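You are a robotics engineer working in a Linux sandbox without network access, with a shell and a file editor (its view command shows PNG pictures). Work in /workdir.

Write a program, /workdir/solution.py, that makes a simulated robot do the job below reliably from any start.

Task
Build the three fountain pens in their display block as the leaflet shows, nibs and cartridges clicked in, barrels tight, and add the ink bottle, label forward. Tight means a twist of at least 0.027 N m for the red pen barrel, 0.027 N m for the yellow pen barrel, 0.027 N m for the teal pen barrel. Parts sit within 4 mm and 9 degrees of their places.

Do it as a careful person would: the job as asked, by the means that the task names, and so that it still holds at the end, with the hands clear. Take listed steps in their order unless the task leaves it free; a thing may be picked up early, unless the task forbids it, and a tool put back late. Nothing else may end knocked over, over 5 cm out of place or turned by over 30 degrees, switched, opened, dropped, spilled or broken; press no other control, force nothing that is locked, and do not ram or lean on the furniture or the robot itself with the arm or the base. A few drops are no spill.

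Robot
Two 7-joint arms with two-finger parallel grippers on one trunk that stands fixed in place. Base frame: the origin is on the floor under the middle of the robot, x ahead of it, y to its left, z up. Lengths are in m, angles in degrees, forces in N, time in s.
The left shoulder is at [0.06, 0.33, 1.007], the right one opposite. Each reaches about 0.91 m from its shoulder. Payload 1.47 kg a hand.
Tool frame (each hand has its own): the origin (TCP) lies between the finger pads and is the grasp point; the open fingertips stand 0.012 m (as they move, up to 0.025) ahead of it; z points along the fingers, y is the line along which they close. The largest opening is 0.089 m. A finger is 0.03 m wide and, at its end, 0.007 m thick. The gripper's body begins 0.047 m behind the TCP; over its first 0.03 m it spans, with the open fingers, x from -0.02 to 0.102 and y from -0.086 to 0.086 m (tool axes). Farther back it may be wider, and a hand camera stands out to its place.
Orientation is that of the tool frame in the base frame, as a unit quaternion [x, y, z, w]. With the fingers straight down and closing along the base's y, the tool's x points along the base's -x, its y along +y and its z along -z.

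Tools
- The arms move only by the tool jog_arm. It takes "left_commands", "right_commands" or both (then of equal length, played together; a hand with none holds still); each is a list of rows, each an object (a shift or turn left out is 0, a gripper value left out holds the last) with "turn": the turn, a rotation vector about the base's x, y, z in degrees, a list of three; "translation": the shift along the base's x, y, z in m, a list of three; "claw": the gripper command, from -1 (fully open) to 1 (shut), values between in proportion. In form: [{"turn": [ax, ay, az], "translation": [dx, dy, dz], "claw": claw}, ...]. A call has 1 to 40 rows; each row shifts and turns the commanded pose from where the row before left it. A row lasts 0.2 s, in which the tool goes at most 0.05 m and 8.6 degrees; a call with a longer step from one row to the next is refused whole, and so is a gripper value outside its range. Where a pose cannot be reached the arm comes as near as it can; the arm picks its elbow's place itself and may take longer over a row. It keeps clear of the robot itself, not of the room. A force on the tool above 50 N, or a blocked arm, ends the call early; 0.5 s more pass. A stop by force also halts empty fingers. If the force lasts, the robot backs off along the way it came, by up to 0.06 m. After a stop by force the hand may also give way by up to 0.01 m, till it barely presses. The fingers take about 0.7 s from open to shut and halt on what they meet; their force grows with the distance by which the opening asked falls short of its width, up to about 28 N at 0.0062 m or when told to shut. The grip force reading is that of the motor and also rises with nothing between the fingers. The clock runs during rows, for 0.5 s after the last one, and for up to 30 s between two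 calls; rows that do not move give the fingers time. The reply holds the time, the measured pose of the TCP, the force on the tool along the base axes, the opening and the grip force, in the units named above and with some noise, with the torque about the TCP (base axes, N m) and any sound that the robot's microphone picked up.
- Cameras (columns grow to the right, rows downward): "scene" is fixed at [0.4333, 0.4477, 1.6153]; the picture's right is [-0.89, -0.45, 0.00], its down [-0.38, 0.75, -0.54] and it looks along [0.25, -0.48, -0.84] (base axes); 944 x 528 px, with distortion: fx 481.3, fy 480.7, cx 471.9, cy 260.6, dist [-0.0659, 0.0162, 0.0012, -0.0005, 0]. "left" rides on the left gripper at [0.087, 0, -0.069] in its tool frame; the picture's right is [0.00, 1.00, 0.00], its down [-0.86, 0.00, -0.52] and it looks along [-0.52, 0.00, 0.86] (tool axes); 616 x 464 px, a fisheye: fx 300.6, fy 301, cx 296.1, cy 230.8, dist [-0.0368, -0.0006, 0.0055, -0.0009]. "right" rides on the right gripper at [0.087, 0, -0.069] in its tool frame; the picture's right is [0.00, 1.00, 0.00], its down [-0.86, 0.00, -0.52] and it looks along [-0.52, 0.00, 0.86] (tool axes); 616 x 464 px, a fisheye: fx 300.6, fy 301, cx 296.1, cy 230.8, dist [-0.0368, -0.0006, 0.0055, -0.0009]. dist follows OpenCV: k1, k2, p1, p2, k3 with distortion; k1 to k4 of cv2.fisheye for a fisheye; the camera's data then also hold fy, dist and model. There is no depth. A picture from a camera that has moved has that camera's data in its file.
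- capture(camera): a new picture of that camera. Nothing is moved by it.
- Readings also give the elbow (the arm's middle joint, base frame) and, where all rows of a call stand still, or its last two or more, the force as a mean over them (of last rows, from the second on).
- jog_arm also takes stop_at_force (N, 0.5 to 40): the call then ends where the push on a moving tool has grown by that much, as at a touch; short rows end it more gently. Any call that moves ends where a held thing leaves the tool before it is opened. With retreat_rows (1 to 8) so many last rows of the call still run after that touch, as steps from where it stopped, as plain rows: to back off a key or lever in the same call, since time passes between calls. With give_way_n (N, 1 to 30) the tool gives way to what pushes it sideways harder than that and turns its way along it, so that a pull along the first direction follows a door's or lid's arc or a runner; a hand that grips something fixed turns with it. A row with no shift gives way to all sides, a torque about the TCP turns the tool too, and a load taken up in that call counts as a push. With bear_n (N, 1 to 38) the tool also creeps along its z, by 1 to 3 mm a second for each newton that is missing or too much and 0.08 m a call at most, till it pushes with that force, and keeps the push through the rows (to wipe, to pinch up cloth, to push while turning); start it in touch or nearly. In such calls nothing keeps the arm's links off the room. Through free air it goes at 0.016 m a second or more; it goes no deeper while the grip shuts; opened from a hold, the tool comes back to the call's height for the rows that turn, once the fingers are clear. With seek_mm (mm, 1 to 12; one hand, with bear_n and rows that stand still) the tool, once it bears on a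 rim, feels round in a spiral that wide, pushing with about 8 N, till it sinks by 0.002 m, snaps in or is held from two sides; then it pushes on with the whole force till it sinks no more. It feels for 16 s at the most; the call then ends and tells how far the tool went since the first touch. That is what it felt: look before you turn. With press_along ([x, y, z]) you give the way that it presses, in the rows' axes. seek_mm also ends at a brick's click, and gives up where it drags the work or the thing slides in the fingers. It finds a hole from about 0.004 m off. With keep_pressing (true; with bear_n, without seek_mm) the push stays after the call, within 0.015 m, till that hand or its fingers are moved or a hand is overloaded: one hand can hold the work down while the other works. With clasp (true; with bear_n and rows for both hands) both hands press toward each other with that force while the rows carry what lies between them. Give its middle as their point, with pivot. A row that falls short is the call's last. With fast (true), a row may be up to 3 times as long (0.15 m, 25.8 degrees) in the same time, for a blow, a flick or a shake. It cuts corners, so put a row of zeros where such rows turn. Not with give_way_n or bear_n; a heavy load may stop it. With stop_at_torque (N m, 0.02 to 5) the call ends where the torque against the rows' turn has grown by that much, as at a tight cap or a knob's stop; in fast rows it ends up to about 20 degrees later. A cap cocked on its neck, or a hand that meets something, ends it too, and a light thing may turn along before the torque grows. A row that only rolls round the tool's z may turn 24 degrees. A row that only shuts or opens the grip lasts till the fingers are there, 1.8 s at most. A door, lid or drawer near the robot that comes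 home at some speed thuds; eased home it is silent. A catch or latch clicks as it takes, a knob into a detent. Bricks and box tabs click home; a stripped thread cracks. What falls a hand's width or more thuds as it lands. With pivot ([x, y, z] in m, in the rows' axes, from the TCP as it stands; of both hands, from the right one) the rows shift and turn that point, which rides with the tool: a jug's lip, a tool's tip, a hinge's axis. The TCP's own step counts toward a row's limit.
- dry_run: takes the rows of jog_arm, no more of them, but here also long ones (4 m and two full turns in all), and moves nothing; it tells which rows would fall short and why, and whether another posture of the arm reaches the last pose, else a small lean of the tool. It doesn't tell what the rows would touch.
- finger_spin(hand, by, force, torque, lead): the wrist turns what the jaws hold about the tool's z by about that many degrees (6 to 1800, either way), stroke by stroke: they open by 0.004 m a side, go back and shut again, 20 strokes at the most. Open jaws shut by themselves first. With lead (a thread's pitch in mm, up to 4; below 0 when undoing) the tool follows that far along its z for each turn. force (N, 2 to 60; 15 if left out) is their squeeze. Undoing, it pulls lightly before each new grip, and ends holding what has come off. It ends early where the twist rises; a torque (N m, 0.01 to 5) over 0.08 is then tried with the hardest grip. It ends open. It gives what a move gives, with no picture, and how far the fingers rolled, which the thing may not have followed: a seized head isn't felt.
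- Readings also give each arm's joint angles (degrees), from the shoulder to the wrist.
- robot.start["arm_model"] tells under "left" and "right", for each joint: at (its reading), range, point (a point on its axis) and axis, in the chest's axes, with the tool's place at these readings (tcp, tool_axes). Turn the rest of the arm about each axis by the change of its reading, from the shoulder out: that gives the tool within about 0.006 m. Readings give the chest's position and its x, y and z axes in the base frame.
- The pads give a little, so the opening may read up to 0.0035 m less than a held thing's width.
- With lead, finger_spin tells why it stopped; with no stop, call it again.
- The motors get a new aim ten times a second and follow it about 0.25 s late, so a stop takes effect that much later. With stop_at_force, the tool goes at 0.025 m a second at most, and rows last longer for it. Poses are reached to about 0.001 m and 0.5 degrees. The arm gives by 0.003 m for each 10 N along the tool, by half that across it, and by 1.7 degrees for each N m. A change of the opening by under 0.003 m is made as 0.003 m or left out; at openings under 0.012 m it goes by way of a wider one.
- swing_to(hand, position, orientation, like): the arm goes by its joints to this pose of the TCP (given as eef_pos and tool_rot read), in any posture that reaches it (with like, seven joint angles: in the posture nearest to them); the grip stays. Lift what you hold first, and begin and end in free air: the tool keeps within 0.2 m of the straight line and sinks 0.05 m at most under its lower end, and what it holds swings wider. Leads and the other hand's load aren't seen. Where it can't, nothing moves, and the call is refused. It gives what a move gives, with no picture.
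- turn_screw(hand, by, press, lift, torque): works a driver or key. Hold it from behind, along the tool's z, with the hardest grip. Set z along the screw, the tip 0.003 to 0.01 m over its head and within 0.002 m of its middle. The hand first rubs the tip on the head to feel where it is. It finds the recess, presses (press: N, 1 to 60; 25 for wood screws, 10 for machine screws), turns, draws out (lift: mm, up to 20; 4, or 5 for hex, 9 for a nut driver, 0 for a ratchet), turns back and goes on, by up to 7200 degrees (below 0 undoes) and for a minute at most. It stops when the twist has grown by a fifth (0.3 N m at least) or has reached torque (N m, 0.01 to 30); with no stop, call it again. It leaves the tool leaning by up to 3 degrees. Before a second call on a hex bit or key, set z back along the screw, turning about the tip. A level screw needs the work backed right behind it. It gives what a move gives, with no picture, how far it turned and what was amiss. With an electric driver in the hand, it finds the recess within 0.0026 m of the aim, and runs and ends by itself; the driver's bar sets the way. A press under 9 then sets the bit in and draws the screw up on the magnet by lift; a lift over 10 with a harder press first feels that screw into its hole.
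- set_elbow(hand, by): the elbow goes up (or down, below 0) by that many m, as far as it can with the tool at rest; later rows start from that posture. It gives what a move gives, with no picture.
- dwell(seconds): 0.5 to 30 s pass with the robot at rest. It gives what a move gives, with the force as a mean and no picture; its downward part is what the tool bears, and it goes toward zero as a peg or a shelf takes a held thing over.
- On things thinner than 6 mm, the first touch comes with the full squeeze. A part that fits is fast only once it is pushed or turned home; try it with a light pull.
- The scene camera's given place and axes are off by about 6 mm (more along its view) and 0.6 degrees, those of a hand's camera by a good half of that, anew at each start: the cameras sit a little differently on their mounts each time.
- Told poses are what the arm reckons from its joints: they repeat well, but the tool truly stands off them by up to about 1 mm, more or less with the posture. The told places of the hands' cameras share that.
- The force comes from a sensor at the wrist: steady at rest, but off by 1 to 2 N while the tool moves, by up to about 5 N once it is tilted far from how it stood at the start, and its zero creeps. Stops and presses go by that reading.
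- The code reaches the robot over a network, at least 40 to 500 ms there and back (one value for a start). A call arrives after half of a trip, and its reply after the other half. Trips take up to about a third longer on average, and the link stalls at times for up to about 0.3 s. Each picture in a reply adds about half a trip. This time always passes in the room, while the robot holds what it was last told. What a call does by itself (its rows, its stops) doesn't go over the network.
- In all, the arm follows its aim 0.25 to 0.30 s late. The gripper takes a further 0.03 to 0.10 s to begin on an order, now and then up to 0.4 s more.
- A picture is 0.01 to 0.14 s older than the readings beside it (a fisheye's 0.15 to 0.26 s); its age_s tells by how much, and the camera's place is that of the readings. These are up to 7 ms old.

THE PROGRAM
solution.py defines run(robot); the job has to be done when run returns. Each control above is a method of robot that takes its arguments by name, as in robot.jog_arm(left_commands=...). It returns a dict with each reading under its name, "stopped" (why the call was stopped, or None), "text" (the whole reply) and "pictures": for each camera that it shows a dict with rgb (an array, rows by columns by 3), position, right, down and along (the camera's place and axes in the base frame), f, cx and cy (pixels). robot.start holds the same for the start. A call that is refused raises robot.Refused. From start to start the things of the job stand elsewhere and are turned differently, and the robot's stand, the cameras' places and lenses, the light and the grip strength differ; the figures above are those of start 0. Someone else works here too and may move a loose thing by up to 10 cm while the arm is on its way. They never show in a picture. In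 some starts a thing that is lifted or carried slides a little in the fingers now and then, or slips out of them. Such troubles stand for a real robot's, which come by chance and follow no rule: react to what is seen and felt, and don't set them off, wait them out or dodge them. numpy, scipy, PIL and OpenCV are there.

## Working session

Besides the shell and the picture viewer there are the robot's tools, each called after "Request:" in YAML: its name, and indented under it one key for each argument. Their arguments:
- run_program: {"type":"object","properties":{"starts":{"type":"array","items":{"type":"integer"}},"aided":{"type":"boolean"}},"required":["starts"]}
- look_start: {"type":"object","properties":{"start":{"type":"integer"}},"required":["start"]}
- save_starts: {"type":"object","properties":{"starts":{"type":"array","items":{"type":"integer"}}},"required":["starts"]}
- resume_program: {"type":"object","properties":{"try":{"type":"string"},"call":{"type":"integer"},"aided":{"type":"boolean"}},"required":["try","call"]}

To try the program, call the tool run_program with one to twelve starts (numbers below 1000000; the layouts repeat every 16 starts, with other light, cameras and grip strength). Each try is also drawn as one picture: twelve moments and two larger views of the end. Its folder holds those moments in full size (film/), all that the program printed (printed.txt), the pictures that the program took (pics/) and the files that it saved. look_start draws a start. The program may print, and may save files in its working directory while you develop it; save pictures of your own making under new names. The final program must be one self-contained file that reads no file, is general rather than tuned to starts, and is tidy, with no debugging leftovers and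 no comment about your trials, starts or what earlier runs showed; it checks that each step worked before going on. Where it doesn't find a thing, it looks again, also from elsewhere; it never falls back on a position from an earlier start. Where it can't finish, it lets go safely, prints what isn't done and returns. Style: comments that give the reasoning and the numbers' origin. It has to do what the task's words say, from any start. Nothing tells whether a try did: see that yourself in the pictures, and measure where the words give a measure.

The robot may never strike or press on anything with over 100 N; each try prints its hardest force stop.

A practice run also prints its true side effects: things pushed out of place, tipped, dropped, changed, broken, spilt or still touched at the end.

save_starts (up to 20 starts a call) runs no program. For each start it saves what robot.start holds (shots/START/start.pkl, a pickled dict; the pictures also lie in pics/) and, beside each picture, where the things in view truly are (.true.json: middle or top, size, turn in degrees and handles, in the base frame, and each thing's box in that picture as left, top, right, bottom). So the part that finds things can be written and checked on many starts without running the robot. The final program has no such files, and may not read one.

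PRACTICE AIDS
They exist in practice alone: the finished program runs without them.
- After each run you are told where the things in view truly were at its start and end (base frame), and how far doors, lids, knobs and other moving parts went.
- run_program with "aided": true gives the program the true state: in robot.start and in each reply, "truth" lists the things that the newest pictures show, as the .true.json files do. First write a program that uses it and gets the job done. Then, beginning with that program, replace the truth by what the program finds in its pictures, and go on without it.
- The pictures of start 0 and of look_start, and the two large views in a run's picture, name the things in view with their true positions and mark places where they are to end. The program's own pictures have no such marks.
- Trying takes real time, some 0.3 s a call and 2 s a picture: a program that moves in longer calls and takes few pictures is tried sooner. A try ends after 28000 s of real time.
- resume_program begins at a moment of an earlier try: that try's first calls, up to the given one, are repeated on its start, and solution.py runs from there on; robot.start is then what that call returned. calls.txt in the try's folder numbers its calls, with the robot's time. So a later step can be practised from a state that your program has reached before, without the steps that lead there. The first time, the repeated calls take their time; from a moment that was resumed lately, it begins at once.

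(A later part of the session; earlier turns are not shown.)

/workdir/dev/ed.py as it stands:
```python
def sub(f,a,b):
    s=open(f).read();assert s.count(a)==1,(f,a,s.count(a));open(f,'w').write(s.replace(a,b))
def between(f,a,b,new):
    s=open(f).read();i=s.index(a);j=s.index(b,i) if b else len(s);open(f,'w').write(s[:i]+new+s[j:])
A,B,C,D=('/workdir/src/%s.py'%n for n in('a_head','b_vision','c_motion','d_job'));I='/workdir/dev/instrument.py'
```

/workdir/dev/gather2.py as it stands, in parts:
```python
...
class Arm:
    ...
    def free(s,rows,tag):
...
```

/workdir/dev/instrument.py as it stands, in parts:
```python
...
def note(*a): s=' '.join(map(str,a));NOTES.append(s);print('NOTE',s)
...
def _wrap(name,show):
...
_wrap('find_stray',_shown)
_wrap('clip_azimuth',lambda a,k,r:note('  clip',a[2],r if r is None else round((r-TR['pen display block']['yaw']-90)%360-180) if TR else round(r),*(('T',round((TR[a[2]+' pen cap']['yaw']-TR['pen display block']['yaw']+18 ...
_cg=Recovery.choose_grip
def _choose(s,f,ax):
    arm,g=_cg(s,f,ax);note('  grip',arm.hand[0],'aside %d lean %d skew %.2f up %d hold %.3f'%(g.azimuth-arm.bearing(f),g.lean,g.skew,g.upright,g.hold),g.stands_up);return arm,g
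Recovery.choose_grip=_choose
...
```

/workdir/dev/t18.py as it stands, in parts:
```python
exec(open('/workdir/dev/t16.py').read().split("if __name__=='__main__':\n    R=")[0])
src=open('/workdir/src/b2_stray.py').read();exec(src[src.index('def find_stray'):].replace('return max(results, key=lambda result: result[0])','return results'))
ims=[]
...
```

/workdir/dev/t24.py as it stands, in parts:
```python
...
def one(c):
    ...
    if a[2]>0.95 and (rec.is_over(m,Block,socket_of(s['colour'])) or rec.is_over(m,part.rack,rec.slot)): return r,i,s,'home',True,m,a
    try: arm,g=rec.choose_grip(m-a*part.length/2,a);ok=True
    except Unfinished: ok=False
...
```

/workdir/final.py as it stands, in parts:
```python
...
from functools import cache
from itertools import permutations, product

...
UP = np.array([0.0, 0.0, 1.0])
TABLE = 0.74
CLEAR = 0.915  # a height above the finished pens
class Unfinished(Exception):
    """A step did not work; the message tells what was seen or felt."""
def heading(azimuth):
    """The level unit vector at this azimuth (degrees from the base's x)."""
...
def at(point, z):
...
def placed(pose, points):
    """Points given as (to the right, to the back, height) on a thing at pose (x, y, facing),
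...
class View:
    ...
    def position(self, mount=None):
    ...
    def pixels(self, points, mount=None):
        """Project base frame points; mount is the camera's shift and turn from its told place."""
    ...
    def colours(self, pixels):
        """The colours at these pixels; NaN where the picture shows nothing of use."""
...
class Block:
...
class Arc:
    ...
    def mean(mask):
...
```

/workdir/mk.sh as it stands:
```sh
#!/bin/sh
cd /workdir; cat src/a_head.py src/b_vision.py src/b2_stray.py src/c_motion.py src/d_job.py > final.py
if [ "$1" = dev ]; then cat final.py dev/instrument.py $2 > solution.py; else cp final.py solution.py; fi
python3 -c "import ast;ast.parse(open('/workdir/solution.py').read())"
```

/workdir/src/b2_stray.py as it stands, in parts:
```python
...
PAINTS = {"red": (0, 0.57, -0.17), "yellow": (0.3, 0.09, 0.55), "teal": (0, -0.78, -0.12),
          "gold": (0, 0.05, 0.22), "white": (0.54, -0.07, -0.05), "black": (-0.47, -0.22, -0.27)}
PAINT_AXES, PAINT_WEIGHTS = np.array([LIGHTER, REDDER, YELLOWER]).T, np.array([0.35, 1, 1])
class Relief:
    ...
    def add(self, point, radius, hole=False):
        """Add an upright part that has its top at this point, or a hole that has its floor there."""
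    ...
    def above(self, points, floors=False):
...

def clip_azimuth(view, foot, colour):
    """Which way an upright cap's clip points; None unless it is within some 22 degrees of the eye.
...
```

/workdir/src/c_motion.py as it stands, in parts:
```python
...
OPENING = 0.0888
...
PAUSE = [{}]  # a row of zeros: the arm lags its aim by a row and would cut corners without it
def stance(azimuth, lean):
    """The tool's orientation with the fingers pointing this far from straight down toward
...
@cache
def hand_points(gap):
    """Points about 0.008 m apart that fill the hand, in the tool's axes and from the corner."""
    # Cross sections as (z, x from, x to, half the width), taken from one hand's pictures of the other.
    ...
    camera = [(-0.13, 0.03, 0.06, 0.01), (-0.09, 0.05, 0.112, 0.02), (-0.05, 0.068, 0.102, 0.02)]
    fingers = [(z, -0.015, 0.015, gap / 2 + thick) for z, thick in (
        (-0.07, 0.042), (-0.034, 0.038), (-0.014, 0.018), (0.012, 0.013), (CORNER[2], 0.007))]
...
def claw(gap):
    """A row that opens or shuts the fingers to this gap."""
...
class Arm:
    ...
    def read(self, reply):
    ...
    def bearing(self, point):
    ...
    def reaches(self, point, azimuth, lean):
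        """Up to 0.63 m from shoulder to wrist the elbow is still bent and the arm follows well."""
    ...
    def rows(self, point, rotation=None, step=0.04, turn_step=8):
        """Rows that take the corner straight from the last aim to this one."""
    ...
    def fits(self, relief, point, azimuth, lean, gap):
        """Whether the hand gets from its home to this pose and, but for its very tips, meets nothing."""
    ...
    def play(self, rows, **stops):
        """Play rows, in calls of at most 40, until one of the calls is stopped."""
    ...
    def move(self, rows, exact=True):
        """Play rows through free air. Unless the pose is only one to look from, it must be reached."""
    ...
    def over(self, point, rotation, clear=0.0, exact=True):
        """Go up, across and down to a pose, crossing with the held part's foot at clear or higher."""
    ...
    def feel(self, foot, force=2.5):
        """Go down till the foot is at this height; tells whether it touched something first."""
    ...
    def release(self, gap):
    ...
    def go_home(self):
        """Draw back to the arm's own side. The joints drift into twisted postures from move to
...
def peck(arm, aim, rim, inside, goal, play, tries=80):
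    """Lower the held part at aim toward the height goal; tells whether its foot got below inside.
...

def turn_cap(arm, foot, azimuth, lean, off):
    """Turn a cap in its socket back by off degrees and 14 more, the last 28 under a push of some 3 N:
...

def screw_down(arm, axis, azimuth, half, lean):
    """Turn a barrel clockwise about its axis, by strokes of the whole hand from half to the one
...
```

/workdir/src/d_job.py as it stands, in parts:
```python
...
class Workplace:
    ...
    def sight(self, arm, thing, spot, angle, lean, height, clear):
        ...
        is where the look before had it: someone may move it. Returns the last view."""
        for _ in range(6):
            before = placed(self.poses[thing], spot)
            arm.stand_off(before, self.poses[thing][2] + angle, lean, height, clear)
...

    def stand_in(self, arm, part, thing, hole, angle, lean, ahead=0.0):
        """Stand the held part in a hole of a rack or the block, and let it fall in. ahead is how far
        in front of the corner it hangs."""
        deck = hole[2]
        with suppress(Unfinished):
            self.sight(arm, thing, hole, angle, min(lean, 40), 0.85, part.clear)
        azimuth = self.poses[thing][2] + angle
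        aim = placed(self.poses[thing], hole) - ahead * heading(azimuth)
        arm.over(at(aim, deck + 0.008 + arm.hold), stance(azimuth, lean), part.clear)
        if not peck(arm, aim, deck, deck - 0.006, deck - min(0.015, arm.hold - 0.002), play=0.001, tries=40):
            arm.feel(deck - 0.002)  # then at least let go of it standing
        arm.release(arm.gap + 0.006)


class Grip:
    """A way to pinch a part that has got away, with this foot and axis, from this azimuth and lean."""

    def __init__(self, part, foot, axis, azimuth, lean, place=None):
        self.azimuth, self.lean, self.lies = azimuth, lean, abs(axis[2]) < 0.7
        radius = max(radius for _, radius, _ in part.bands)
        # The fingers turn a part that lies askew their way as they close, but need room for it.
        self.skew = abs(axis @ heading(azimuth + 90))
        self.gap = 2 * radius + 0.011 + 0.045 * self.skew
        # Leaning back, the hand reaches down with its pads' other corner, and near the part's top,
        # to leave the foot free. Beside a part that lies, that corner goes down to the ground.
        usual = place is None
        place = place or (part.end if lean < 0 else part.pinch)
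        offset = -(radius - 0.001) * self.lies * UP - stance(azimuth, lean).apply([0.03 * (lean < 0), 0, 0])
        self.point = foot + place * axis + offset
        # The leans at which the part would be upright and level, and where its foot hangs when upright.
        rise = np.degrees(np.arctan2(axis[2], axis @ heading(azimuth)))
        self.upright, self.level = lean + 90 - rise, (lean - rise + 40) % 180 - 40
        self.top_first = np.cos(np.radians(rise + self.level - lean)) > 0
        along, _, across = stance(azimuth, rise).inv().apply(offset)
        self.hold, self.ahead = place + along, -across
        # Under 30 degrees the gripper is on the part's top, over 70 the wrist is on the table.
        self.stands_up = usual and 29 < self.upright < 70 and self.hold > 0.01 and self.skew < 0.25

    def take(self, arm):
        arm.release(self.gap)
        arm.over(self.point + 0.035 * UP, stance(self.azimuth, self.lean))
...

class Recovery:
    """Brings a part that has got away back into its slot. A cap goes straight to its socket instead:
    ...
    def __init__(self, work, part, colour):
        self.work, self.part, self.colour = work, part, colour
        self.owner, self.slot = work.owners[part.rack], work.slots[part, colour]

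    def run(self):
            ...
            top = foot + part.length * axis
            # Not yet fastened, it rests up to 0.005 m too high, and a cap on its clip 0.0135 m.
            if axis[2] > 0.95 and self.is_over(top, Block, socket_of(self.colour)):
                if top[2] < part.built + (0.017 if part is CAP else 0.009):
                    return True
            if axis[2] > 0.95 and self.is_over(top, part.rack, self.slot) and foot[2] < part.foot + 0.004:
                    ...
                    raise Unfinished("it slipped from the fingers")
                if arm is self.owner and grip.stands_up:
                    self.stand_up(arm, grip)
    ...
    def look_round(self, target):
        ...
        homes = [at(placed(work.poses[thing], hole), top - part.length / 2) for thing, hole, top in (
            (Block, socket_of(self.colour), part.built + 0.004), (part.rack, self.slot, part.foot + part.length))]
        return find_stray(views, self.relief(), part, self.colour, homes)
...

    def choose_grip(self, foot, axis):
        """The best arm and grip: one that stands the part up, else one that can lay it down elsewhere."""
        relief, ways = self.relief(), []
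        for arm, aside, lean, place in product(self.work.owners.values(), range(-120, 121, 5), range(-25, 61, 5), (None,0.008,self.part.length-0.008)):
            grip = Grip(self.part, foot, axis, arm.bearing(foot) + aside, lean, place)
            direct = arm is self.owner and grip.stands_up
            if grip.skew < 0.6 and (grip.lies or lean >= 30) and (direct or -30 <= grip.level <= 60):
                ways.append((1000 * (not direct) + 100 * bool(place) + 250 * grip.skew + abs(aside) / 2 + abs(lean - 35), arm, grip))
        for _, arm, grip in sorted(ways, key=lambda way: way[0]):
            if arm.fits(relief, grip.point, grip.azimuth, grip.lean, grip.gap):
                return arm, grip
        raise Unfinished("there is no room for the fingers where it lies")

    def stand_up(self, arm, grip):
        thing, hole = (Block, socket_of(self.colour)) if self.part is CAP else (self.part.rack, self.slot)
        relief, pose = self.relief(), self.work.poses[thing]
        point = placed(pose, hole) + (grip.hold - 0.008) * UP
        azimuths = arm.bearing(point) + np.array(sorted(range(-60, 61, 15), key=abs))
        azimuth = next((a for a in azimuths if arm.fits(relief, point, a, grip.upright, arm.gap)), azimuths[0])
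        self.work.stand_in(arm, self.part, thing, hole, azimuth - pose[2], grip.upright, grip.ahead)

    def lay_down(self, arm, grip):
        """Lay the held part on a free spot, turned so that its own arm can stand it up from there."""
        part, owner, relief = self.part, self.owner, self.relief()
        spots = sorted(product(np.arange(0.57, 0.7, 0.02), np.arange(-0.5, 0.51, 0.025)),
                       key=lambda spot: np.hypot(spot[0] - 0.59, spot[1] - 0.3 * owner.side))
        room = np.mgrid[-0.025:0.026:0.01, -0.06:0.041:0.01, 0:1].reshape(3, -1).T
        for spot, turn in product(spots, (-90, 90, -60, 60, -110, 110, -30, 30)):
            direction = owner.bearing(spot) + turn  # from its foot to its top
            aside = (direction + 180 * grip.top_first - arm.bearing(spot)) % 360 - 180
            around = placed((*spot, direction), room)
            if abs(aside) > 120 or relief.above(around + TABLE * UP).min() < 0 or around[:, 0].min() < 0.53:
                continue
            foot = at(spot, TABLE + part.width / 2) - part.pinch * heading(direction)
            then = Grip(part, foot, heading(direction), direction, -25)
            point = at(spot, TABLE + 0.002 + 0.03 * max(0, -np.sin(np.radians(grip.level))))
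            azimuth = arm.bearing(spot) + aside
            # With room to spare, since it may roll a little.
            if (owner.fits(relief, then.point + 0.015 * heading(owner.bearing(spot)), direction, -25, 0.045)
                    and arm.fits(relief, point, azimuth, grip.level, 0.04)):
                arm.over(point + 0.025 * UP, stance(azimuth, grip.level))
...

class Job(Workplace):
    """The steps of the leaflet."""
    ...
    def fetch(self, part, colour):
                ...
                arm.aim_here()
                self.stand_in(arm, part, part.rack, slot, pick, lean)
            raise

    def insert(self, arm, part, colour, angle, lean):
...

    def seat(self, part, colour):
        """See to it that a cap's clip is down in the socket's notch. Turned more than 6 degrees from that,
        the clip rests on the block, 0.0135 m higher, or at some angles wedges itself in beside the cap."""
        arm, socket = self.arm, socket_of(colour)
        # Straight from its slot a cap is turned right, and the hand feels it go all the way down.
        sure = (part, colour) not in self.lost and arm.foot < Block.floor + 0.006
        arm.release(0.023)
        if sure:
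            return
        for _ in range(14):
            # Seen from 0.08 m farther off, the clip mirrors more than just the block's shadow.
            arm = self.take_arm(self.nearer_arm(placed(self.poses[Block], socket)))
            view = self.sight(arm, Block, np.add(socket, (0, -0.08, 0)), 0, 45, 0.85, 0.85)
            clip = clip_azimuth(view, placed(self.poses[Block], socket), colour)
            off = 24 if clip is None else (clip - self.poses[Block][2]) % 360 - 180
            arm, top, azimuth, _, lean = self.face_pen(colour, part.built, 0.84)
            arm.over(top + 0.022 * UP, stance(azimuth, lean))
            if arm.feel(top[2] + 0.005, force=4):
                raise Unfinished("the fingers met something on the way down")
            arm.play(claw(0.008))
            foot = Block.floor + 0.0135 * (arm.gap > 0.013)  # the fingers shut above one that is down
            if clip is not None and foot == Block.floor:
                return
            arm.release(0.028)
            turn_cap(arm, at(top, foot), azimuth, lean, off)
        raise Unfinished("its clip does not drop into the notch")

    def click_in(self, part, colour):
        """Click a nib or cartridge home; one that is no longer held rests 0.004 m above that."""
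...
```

```bash
cd /workdir; cat > /tmp/e3.py <<'EOF'
exec(open('/workdir/dev/ed.py').read());S='/workdir/src/b2_stray.py'
sub(A,'from itertools import permutations, product','from itertools import permutations, product, takewhile')
sub(C,'''@cache
def hand_points''','''def retreat(gap):
    """How far the fingertips have drawn back at this opening; 0.013 m when they are wide open."""
    return 0.013 * (gap / OPENING) ** 2


@cache
def hand_points''')
sub(C,"fingers = [(z, -0.015","fingers = [(z - retreat(gap), -0.015")
between(C,'def turn_cap(','def screw_down(','''def sink_cap(arm, socket, azimuths, lean):
    """Turn the held cap, its foot in the socket, from one azimuth to the next and try it at each; tells
    whether it went down. It is turned lifted, so that it cannot take the block along."""
    offset = arm.aim_rotation.inv().apply(at(arm.aim - socket, 0))
    for azimuth in azimuths:
        lifted, rotation = arm.aim[2] + 0.003, stance(azimuth, lean)
        arm.move(arm.rows(at(arm.aim, lifted)) + PAUSE
                 + arm.rows(at(socket + rotation.apply(offset), lifted), rotation), exact=False)
        touched = arm.feel(Block.floor + 0.005)
        if arm.gap < 0.004:
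            raise Unfinished("it slipped from the fingers")
        if not touched or arm.foot < Block.floor + 0.008:
            return True
    return False


''')
between(D,'    def stand_in(self','class Recovery:','''    def stand_in(self, arm, part, thing, hole, angle, lean, ahead=0.0):
        """Stand the held part in a hole of a rack or the block; tells whether its foot went in.
        ahead is how far in front of the corner it hangs."""
        deck = hole[2]
        with suppress(Unfinished):
            self.sight(arm, thing, hole, angle, min(lean, 40), 0.85, part.clear)
        azimuth = self.poses[thing][2] + angle
        aim = placed(self.poses[thing], hole) - ahead * heading(azimuth)
        arm.over(at(aim, deck + 0.008 + arm.hold), stance(azimuth, lean), part.clear)
        # A cap gets 0.0085 m in before its clip lands; inside is half of that.
        if peck(arm, aim, deck, deck - 0.0045, deck - min(0.015, arm.hold - 0.002), play=0.001, tries=40):
            return True
        arm.feel(deck - 0.002)  # then it is at least let go standing
        return False


class Grip:
    """A way to pinch a part that has got away: from this azimuth and lean, so far from its foot."""

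    def __init__(self, part, foot, axis, azimuth, lean, place):
        self.azimuth, self.lean, self.lies = azimuth, lean, abs(axis[2]) < 0.7
        self.width = 2 * max(radius for _, radius, _ in part.bands)
        # The fingers turn a part that lies askew their way as they close, but need room for it.
        self.skew = abs(axis @ heading(azimuth + 90))
        self.gap = self.width + 0.011 + 0.045 * self.skew
        # Beside a part that lies, the pads' lowest corner goes down to the ground. When the hand
        # leans back, that is their other corner.
        offset = (0.001 - self.width / 2) * self.lies * UP - stance(azimuth, lean).apply([0.03 * (lean < 0), 0, 0])
        self.point = foot + place * axis + offset
        # The leans at which the part would be upright and level, and which way its top then points.
        rise = np.degrees(np.arctan2(axis[2], axis @ heading(azimuth)))
        self.upright, self.level = lean + 90 - rise, (lean - rise + 75) % 180 - 75
        self.turn = rise + self.level - lean
        # Where its foot hangs when it is upright.
        along, _, across = stance(azimuth, rise).inv().apply(offset)
        self.hold, self.ahead = place + along, -across
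        # Under 30 degrees the gripper is on the part's top, over 70 the wrist is on the table.
        self.stands_up = 29 < self.upright < 70 and self.hold > 0.01 and self.skew < 0.25

    def take(self, arm):
        arm.release(self.gap)
        arm.over(self.point + 0.035 * UP, stance(self.azimuth, self.lean))
        if arm.feel(self.point[2] - 0.005 * self.lies):
            if arm.foot > self.point[2] + 0.004:
                raise Unfinished("the fingers met something on the way down")
            arm.move(arm.rows(arm.aim + (0.001 + retreat(self.gap) - retreat(self.width)) * UP))
        arm.play(claw(0))
        if not 0.004 < arm.gap < self.width + 0.007:
            raise Unfinished("it was not between the fingers")
        arm.hold = np.clip(self.hold, 0.001, 0.06)


class EndToEnd(Grip):
    """A grip on both ends of a part that lies along a wall, where only the pads' fronts get to it."""
    lies, stands_up, hold = True, False, 0

    def __init__(self, part, foot, axis, azimuth, lean):
        self.azimuth, self.lean, self.level = azimuth, lean, lean
        self.width, self.gap = part.length, min(part.length + 0.014, OPENING)
        self.skew = 3 * np.hypot(axis @ heading(azimuth), axis[2])  # its ends soon miss the pads
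        self.turn = np.copysign(90, axis @ heading(azimuth + 90))
        # The pads' lower edge passes through the part's axis.
        radius = part.width / 2
        self.point = (foot + part.length / 2 * axis + (0.001 - radius) * UP
                      - min(0.025, radius / np.tan(np.radians(lean))) * heading(azimuth)
                      + stance(azimuth, lean).apply(retreat(self.width) * UP))


''')
sub(D,'''        self.owner, self.slot = work.owners[part.rack], work.slots[part, colour]
''','''        self.slot, self.socket = work.slots[part, colour], socket_of(colour)
        self.owner = work.owners[part.rack]  # the arm that stands it up
        if part is CAP:
            self.owner = work.nearer_arm(placed(work.poses[Block], self.socket))
''')
sub(D,'''            # Not yet fastened, it rests up to 0.005 m too high, and a cap on its clip 0.0135 m.
            if axis[2] > 0.95 and self.is_over(top, Block, socket_of(self.colour)):
                if top[2] < part.built + (0.017 if part is CAP else 0.009):
''','''            # A cap has to be down; the others rest up to 0.005 m higher till they are fastened.
            if axis[2] > 0.95 and self.is_over(top, Block, self.socket):
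                if top[2] < part.built + (0.005 if part is CAP else 0.009):
''')
sub(D,"(Block, socket_of(self.colour), part.built + 0.004)","(Block, self.socket, part.built + 0.003)")
sub(D,"        for _ in range(6):\n            foot, axis = self.find()","        for _ in range(8):\n            foot, axis = self.find()")
between(D,'    def choose_grip(self','class Job(','''    def choose_grip(self, foot, axis):
        """The best arm and grip: one that stands the part up, else one that can lay it down elsewhere."""
        part, relief, ways = self.part, self.relief(), []
        for arm, aside, lean in product(self.work.owners.values(), range(-120, 121, 5), range(-25, 61, 5)):
            pose = part, foot, axis, arm.bearing(foot) + aside, lean
            # Leaning back, the hand takes the part near its top, to leave its foot free.
            grips = [(0, Grip(*pose, part.end if lean < 0 else part.pinch))]
            if grips[0][1].skew < 0.6:
                grips += [(1100, Grip(*pose, place)) for place in (0.008, part.length - 0.008)]
            elif lean > 0:
                grips = [(1150, EndToEnd(*pose))]
            for cost, grip in grips:
                grip.stands_up &= arm is self.owner and not cost
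                if grip.skew < 0.6 and (grip.lies or lean >= 30):
                    if not grip.stands_up:
                        cost = max(cost, 1000) + 10 * max(0, abs(grip.level - 15) - 45)
                    ways.append((cost + 250 * grip.skew + abs(aside) / 2 + abs(lean - 35), arm, grip))
        for _, arm, grip in sorted(ways, key=lambda way: way[0]):
            if arm.fits(relief, grip.point, grip.azimuth, grip.lean, grip.gap):
                return arm, grip
        raise Unfinished("there is no room for the fingers where it lies")

    def stand_up(self, arm, grip):
        work, relief = self.work, self.relief()
        thing, hole = (Block, self.socket) if self.part is CAP else (self.part.rack, self.slot)
        point = placed(work.poses[thing], hole) + (grip.hold - 0.012) * UP

        def is_free(azimuth):
            return arm.fits(relief, point - grip.ahead * heading(azimuth), azimuth, grip.upright, arm.gap)

        azimuths = arm.bearing(point) + np.array(sorted(range(-60, 61, 15), key=abs))
        azimuth = next(filter(is_free, azimuths), azimuths[0])
        # Let go on its clip, a cap tips. So it is turned till it goes down, be it at a wrong angle.
        turns = [turned for way in (-1, 1) if self.part is CAP
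                 for turned in takewhile(is_free, azimuth + way * np.arange(4, 53, 4))]
        inside = work.stand_in(arm, self.part, thing, hole, azimuth - work.poses[thing][2], grip.upright, grip.ahead)
        if inside and turns and arm.foot > Block.floor + 0.008:
            sink_cap(arm, placed(work.poses[Block], hole), turns, grip.upright)
        arm.release(arm.gap + 0.006)

    def lay_down(self, arm, grip):
        """Lay the held part on a free spot, if may be turned so that it can be stood up from there."""
        part, owner, relief = self.part, self.owner, self.relief()
        lean = np.clip(grip.level, -30, 60)  # a part that is not level then topples
        spots = sorted(product(np.arange(0.57, 0.7, 0.02), np.arange(-0.5, 0.51, 0.025)),
                       key=lambda spot: np.hypot(spot[0] - 0.59, spot[1] - 0.3 * owner.side))
        room = np.mgrid[-0.025:0.026:0.01, -0.06:0.041:0.01, TABLE:1].reshape(3, -1).T
        for ready, spot, turn in product((True, False), spots, (-90, 90, -60, 60, -110, 110, -30, 30)):
            direction = owner.bearing(spot) + turn  # from its foot to its top
            aside = (direction - grip.turn - arm.bearing(spot) + 180) % 360 - 180
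            around = placed((*spot, direction), room)
            if abs(aside) > 120 or relief.above(around).min() < 0 or around[:, 0].min() < 0.53:
                continue
            foot = at(spot, TABLE + part.width / 2) - part.pinch * heading(direction)
            then = Grip(part, foot, heading(direction), direction, -25, part.end)
            then.point += 0.015 * heading(owner.bearing(spot))  # to spare, since it may roll a little
            point = at(spot, TABLE + 0.002 + 0.03 * max(0, -np.sin(np.radians(lean))))
            azimuth = arm.bearing(spot) + aside
            if (arm.reaches(point, azimuth, lean)
                    and (not ready or owner.fits(relief, then.point, direction, -25, 0.045))
                    and arm.fits(relief, point, azimuth, lean, max(0.04, arm.gap + 0.008))):
                tilt = part.length * abs(np.sin(np.radians(grip.level - lean)))
                arm.over(point + (0.025 + tilt) * UP, stance(azimuth, lean))
                arm.feel(point[2] - 0.005 - retreat(arm.gap) - arm.hold, force=2)
                arm.release(min(arm.gap + 0.008, OPENING))
                return
        raise Unfinished("there is no free spot to lay it down")


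''')
sub(D,"if arm is self.owner and grip.stands_up:","if grip.stands_up:")
sub(D,'''                self.stand_in(arm, part, part.rack, slot, pick, lean)
''','''                self.stand_in(arm, part, part.rack, slot, pick, lean)
                arm.release(arm.gap + 0.006)
''')
between(D,'    def seat(self','    def click_in','''    def seat(self, part, colour):
        """See to it that a cap's clip is in the socket's notch. Straight from its slot it is turned right.
        Turned otherwise it rests on its clip, 0.0135 m higher, but it also goes down at 45 and at 135
        degrees to either side. From there it is turned on to the next angle at which it does."""
        socket = socket_of(colour)
        if self.arm.hold and self.arm.foot > Block.floor + 0.006:
            raise Unfinished("it does not go all the way down")
        self.arm.release(0.023)
        if (part, colour) not in self.lost:
            return
        for _ in range(6):
            # Seen from 0.08 m farther off, the clip stands out from the cap.
            arm = self.take_arm(self.nearer_arm(placed(self.poses[Block], socket)))
            view = self.sight(arm, Block, np.add(socket, (0, -0.08, 0)), 0, 45, 0.85, 0.85)
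            if shows_clip(view, placed(self.poses[Block], socket), colour):
                return
            arm, foot, azimuth, *_ = self.face_pen(colour, Block.floor, 0.84)
            take(arm, foot, stance(azimuth + 44, 58), 0.05, part.length, part.width)  # above the clip
            arm.move(arm.rows(arm.aim + 0.0135 * UP, step=0.006), exact=False)
            if not sink_cap(arm, foot, azimuth + 44 - np.r_[38:55:4, 82:99:4], 58):
                break
            arm.release(0.023)
        raise Unfinished("its clip does not go into the notch")

''')
between(S,'def clip_azimuth(',None,'''def shows_clip(view, foot, colour):
    """Whether an upright cap's clip faces the eye. Only within some 22 degrees of that is it a stripe
    with the cap's paint on both sides."""
    x, y, _ = view.position() - foot
    toward, across = np.degrees(np.arctan2(y, x)), np.arange(-0.014, 0.0141, 0.0005)
    spots = (np.linspace(at(foot, 0.78), at(foot, 0.793), 14)[:, None] + 0.009 * heading(toward)
             + across[:, None] * heading(toward + 90))
    # The gold mirrors the block, so the stripe is brown; it dulls the paint by a quarter or more.
    contrast = (np.array(PAINTS[colour]) - (0, 0.2, 0.3)) * (0, 1, 1)
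    paint = np.log(view.colours(view.pixels(spots))).mean(0) @ PAINT_AXES @ contrast
    paint = np.maximum(paint - paint[[0, -1]].max(), 0)
    filled = np.minimum(np.maximum.accumulate(paint), np.maximum.accumulate(paint[::-1])[::-1])
    return (filled - paint).max() > 0.15 * paint.max()


''')
between(I,"_wrap('clip_azimuth'","_cg=Rec","_wrap('shows_clip',lambda a,k,r:note('  clip',a[2],r,*(('T',round((TR[a[2]+' pen cap']['yaw']-TR['pen display block']['yaw']+180)%360-180),TR[a[2]+' pen cap']['centre'][2]) if TR else ())))\n_wrap('sink_cap',lambda a,k,r:note('  sink',r,len(a[2]),'at',round(np.degrees(np.arctan2(*a[0].aim_rotation.apply([0,1,0])[1::-1]))-90-a[2][0])))\n")
sub(I,"note('  grip',arm.hand[0],'aside %d lean %d skew %.2f up %d hold %.3f'%(g.azimuth-arm.bearing(f),g.lean,g.skew,g.upright,g.hold),g.stands_up)","note('  '+type(g).__name__,arm.hand[0],'aside %d lean %d skew %.2f'%(g.azimuth-arm.bearing(f),g.lean,g.skew),'up %d'%g.upright if g.stands_up else 'lev %d'%g.level)")
EOF
python3 /tmp/e3.py; sed -i "s/try: arm,g=rec.choose_grip(m-a\*part.length\/2,a);ok=True/try: arm,g=rec.choose_grip(m-a*part.length\/2,a);ok=type(g).__name__[0]/" dev/t24.py; time OMP_NUM_THREADS=1 python3 dev/t24.py
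```

```text
cap {('on Block', 'G'): 4, ('home', True): 2, ('on SteppedRack', 'G'): 3, ('near SteppedRack', 'G'): 2, ('near Block', 'E'): 1, ('open', 'G'): 8, ('near Block', 'G'): 4}
nib {('open', 'G'): 9, ('home', True): 6, ('near Block', 'G'): 3, ('near SteppedRack', False): 1, ('on SteppedRack', 'G'): 2, ('near SteppedRack', 'G'): 2, ('near Block', 'E'): 1}
cartridge {('on Block', False): 1, ('near Block', 'G'): 8, ('open', 'G'): 6, ('on FlatRack', 'G'): 3, ('on Block', 'G'): 2, ('near Block', False): 2, ('near Block', 'E'): 1, ('home', True): 1}
barrel {('open', 'G'): 5, ('on FlatRack', 'G'): 4, ('home', True): 4, ('near Block', 'G'): 6, ('on Block', False): 1, ('floor', None): 2, ('near SteppedRack', 'G'): 1}
start10 58 red cartridge on Block [0.705 0.082 0.772] uv [-0.094 -0.003] rel az 56 tilt 119 from [-0.09  0.  ]
start11 88 teal barrel on Block [ 0.76  -0.033  0.787] uv [0.015 0.01 ] rel az 25 tilt 107 from [ 0.03 -0.  ]
start4 39 red nib near SteppedRack 28 [0.655 0.145 0.747] uv [ 0.119 -0.016] rel az 62 tilt 93 from [-0.1  -0.04]
start4 63 yellow cartridge near Block 12 [ 0.639 -0.003  0.744] uv [ 0.033 -0.053] rel az 111 tilt 89 from [ 0.02 -0.06]
start4 87 teal barrel floor [ 0.435 -0.13   0.008] uv [ 0.183 -0.241]  from [ 0.06 -0.05]
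start7 63 yellow cartridge near Block 11 [ 0.718 -0.043  0.744] uv [ 0.041 -0.051] rel az 92 tilt 97 from [ 0.02 -0.06]
start9 86 teal barrel floor [1.287 0.557 0.008] uv [-0.426  0.67 ]  from [ 0.05 -0.08]
real	0m30.637s
user	0m56.808s
sys	0m2.874s
```

```bash
cd /workdir; cat > dev/x5.py <<'EOF'

# ---- caps only
DROP_P=1.0
_at5=Job.attempt
def _attempt5(s,what,step,*a):
    if what.endswith('nib'):
        s.sight(s.take_arm(s.right),Block,(0,0,Block.top),0,30,0.92,CLEAR);s.arm.go_home();raise SystemExit
    return _at5(s,what,step,*a)
Job.attempt=_attempt5
_run5=_run
def _run(robot):
    with suppress(SystemExit): _run5(robot)
    print('end')
EOF
./mk.sh dev "dev/x2.py dev/x5.py"
```

```text
(no output)
```

Request:
run_program:
  starts: [5,6,12,1]
  aided: true

```text
start 5: the program ran to its end; ended at 1033 s after 562 calls; force stops 0; side effects: none; picture: runs/044_start5/film.png
truly, at the start (base frame, m): pen display block middle [0.792, 0.004, 0.756], turned -102.0 degrees; red pen cap middle [0.634, 0.202, 0.775], turned -71.0 degrees; yellow pen cap middle [0.653, 0.145, 0.775], turned -71.0 degrees; teal pen cap middle [0.615, 0.259, 0.775], turned -71.0 degrees; square ink bottle middle [0.575, -0.245, 0.77], turned -49.0 degrees; red nib unit middle [0.595, 0.125, 0.785], turned -71.0 degrees; red ink cartridge middle [0.682, -0.353, 0.769], turned -107.0 degrees; red pen barrel middle [0.756, -0.312, 0.785], turned -107.0 degrees; yellow nib unit middle [0.556, 0.239, 0.785], turned -71.0 degrees; yellow ink cartridge middle [0.699, -0.295, 0.769], turned -107.0 degrees; yellow pen barrel middle [0.739, -0.37, 0.785], turned -107.0 degrees; teal nib unit middle [0.576, 0.182, 0.785], turned -71.0 degrees; teal ink cartridge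 middle [0.716, -0.238, 0.769], turned -107.0 degrees; teal pen barrel middle [0.773, -0.255, 0.785], turned -107.0 degrees; pen parts rack middle [0.607, 0.193, 0.765], turned -71.0 degrees
truly, at the end (base frame, m): pen display block middle [0.793, 0.004, 0.756], turned -102.0 degrees; red pen cap middle [0.81, 0.093, 0.781], turned -99.0 degrees; yellow pen cap middle [0.798, 0.033, 0.781], turned -102.0 degrees; teal pen cap middle [0.785, -0.025, 0.781], turned -101.0 degrees; square ink bottle middle [0.575, -0.245, 0.77], turned -49.0 degrees; red nib unit middle [0.672, 0.061, 0.785], turned -94.0 degrees; red ink cartridge middle [0.682, -0.353, 0.769], turned -107.0 degrees; red pen barrel middle [0.756, -0.312, 0.785], turned -107.0 degrees; yellow nib unit middle [0.697, 0.178, 0.785], turned -87.0 degrees; yellow ink cartridge middle [0.699, -0.295, 0.769], turned -107.0 degrees; yellow pen barrel middle [0.739, -0.37, 0.785], turned -107.0 degrees; teal nib unit middle [0.684, 0.12, 0.785], turned -87.0 degrees; teal ink cartridge middle [0.716, -0.238, 0.769], turned -107.0 degrees; teal pen barrel middle [0.773, -0.255, 0.785], turned -107.0 degrees; pen parts rack middle [0.727, -0.304, 0.75], turned -107.0 degrees; pen parts rack middle [0.717, 0.112, 0.765], turned -103.0 degrees
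 end

start 6: the program ran to its end; ended at 3102 s after 1850 calls; force stops 0; side effects: none; picture: runs/044_start6/film.png
truly, at the start (base frame, m): pen display block middle [0.767, -0.022, 0.756], turned -113.0 degrees; red pen cap middle [0.685, 0.245, 0.775], turned -91.0 degrees; yellow pen cap middle [0.684, 0.185, 0.775], turned -91.0 degrees; teal pen cap middle [0.686, 0.305, 0.775], turned -91.0 degrees; square ink bottle middle [0.57, -0.24, 0.77], turned -80.0 degrees; red nib unit middle [0.622, 0.186, 0.785], turned -91.0 degrees; red ink cartridge middle [0.735, -0.347, 0.769], turned -68.0 degrees; red pen barrel middle [0.768, -0.268, 0.785], turned -68.0 degrees; yellow nib unit middle [0.624, 0.306, 0.785], turned -91.0 degrees; yellow ink cartridge middle [0.712, -0.291, 0.769], turned -68.0 degrees; yellow pen barrel middle [0.79, -0.324, 0.785], turned -68.0 degrees; teal nib unit middle [0.623, 0.246, 0.785], turned -91.0 degrees; teal ink cartridge middle [0.69, -0.235, 0.769], turned -68.0 degrees; teal pen barrel middle [0.745, -0.213, 0.785], turned -68.0 degrees; pen parts rack middle [0.74, -0.28, 0.75], turned -68.0 degrees
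truly, at the end (base frame, m): pen display block middle [0.768, -0.021, 0.756], turned -113.0 degrees; red pen cap middle [0.802, 0.063, 0.781], turned -114.0 degrees; yellow pen cap middle [0.777, 0.008, 0.781], turned -117.0 degrees; teal pen cap middle [0.754, -0.048, 0.781], turned -110.0 degrees; square ink bottle middle [0.573, -0.239, 0.771], turned -80.0 degrees; red nib unit middle [0.622, 0.186, 0.785], turned -92.0 degrees; red ink cartridge middle [0.735, -0.347, 0.769], turned -68.0 degrees; red pen barrel middle [0.768, -0.268, 0.785], turned -68.0 degrees; yellow nib unit middle [0.626, 0.306, 0.785], turned -92.0 degrees; yellow ink cartridge middle [0.712, -0.291, 0.769], turned -68.0 degrees; yellow pen barrel middle [0.79, -0.324, 0.785], turned -68.0 degrees; teal nib unit middle [0.624, 0.246, 0.785], turned -92.0 degrees; teal ink cartridge middle [0.69, -0.235, 0.769], turned -68.0 degrees; teal pen barrel middle [0.745, -0.213, 0.785], turned -68.0 degrees; pen parts rack middle [0.657, 0.245, 0.765], turned -92.0 degrees; pen parts rack middle [0.74, -0.28, 0.75], turned -68.0 degrees
 end

start 12: the program ran to its end; ended at 1131 s after 609 calls; force stops 5, the hardest at 62 N; side effects: none; picture: runs/044_start12/film.png
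truly, at the start (base frame, m): pen display block middle [0.699, -0.007, 0.756], turned -64.0 degrees; red pen cap middle [0.765, 0.283, 0.775], turned -89.0 degrees; yellow pen cap middle [0.765, 0.223, 0.775], turned -89.0 degrees; teal pen cap middle [0.764, 0.343, 0.775], turned -89.0 degrees; square ink bottle middle [0.574, -0.195, 0.77], turned -64.0 degrees; red nib unit middle [0.704, 0.223, 0.785], turned -89.0 degrees; red ink cartridge middle [0.664, -0.343, 0.769], turned -103.0 degrees; red pen barrel middle [0.736, -0.299, 0.785], turned -103.0 degrees; yellow nib unit middle [0.702, 0.343, 0.785], turned -89.0 degrees; yellow ink cartridge middle [0.677, -0.285, 0.769], turned -103.0 degrees; yellow pen barrel middle [0.722, -0.357, 0.785], turned -103.0 degrees; teal nib unit middle [0.703, 0.283, 0.785], turned -89.0 degrees; teal ink cartridge middle [0.691, -0.227, 0.769], turned -103.0 degrees; teal pen barrel middle [0.749, -0.24, 0.785], turned -103.0 degrees; pen parts rack middle [0.706, -0.292, 0.75], turned -103.0 degrees; pen parts rack middle [0.736, 0.283, 0.765], turned -89.0 degrees
truly, at the end (base frame, m): pen display block middle [0.7, -0.006, 0.756], turned -64.0 degrees; red pen cap middle [0.659, 0.074, 0.781], turned -67.0 degrees; yellow pen cap middle [0.746, 0.142, 0.748], turned -101.0 degrees; teal pen cap middle [0.726, 0.071, 0.749], turned -157.0 degrees; square ink bottle middle [0.574, -0.195, 0.77], turned -64.0 degrees; red nib unit middle [0.704, 0.223, 0.785], turned -89.0 degrees; red ink cartridge middle [0.664, -0.343, 0.769], turned -103.0 degrees; red pen barrel middle [0.736, -0.299, 0.785], turned -103.0 degrees; yellow nib unit middle [0.702, 0.343, 0.785], turned -89.0 degrees; yellow ink cartridge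 middle [0.677, -0.285, 0.769], turned -103.0 degrees; yellow pen barrel middle [0.722, -0.357, 0.785], turned -103.0 degrees; teal nib unit middle [0.703, 0.283, 0.785], turned -89.0 degrees; teal ink cartridge middle [0.691, -0.227, 0.769], turned -103.0 degrees; teal pen barrel middle [0.749, -0.24, 0.785], turned -103.0 degrees; pen parts rack middle [0.706, -0.292, 0.75], turned -103.0 degrees; pen parts rack middle [0.736, 0.283, 0.765], turned -89.0 degrees
 end

start 1: the program ran to its end; ended at 1711 s after 933 calls; force stops 0; side effects: none; picture: runs/044_start1/film.png
truly, at the start (base frame, m): pen display block middle [0.791, -0.009, 0.756], turned -78.0 degrees; red pen cap middle [0.643, 0.234, 0.775], turned -103.0 degrees; yellow pen cap middle [0.63, 0.176, 0.775], turned -103.0 degrees; teal pen cap middle [0.657, 0.292, 0.775], turned -103.0 degrees; square ink bottle middle [0.607, -0.105, 0.77], turned -72.0 degrees; red nib unit middle [0.57, 0.19, 0.785], turned -103.0 degrees; red ink cartridge middle [0.671, -0.316, 0.769], turned -85.0 degrees; red pen barrel middle [0.725, -0.251, 0.785], turned -85.0 degrees; yellow nib unit middle [0.597, 0.306, 0.785], turned -103.0 degrees; yellow ink cartridge middle [0.666, -0.256, 0.769], turned -85.0 degrees; yellow pen barrel middle [0.731, -0.311, 0.785], turned -85.0 degrees; teal nib unit middle [0.583, 0.248, 0.785], turned -103.0 degrees; teal ink cartridge middle [0.661, -0.196, 0.769], turned -85.0 degrees; teal pen barrel middle [0.72, -0.191, 0.785], turned -85.0 degrees; pen parts rack middle [0.696, -0.254, 0.75], turned -85.0 degrees
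truly, at the end (base frame, m): pen display block middle [0.79, -0.009, 0.756], turned -79.0 degrees; red pen cap middle [0.771, 0.079, 0.781], turned -79.0 degrees; yellow pen cap middle [0.783, 0.02, 0.781], turned -81.0 degrees; teal pen cap middle [0.794, -0.039, 0.781], turned -80.0 degrees; square ink bottle middle [0.607, -0.105, 0.77], turned -72.0 degrees; red nib unit middle [0.57, 0.189, 0.785], turned -103.0 degrees; red ink cartridge middle [0.671, -0.316, 0.769], turned -85.0 degrees; red pen barrel middle [0.725, -0.251, 0.785], turned -85.0 degrees; yellow nib unit middle [0.597, 0.305, 0.785], turned -103.0 degrees; yellow ink cartridge middle [0.666, -0.256, 0.769], turned -85.0 degrees; yellow pen barrel middle [0.731, -0.311, 0.785], turned -85.0 degrees; teal nib unit middle [0.584, 0.247, 0.785], turned -103.0 degrees; teal ink cartridge middle [0.661, -0.196, 0.769], turned -85.0 degrees; teal pen barrel middle [0.72, -0.191, 0.785], turned -85.0 degrees; pen parts rack middle [0.616, 0.24, 0.765], turned -103.0 degrees; pen parts rack middle [0.696, -0.254, 0.75], turned -85.0 degrees
 end
```

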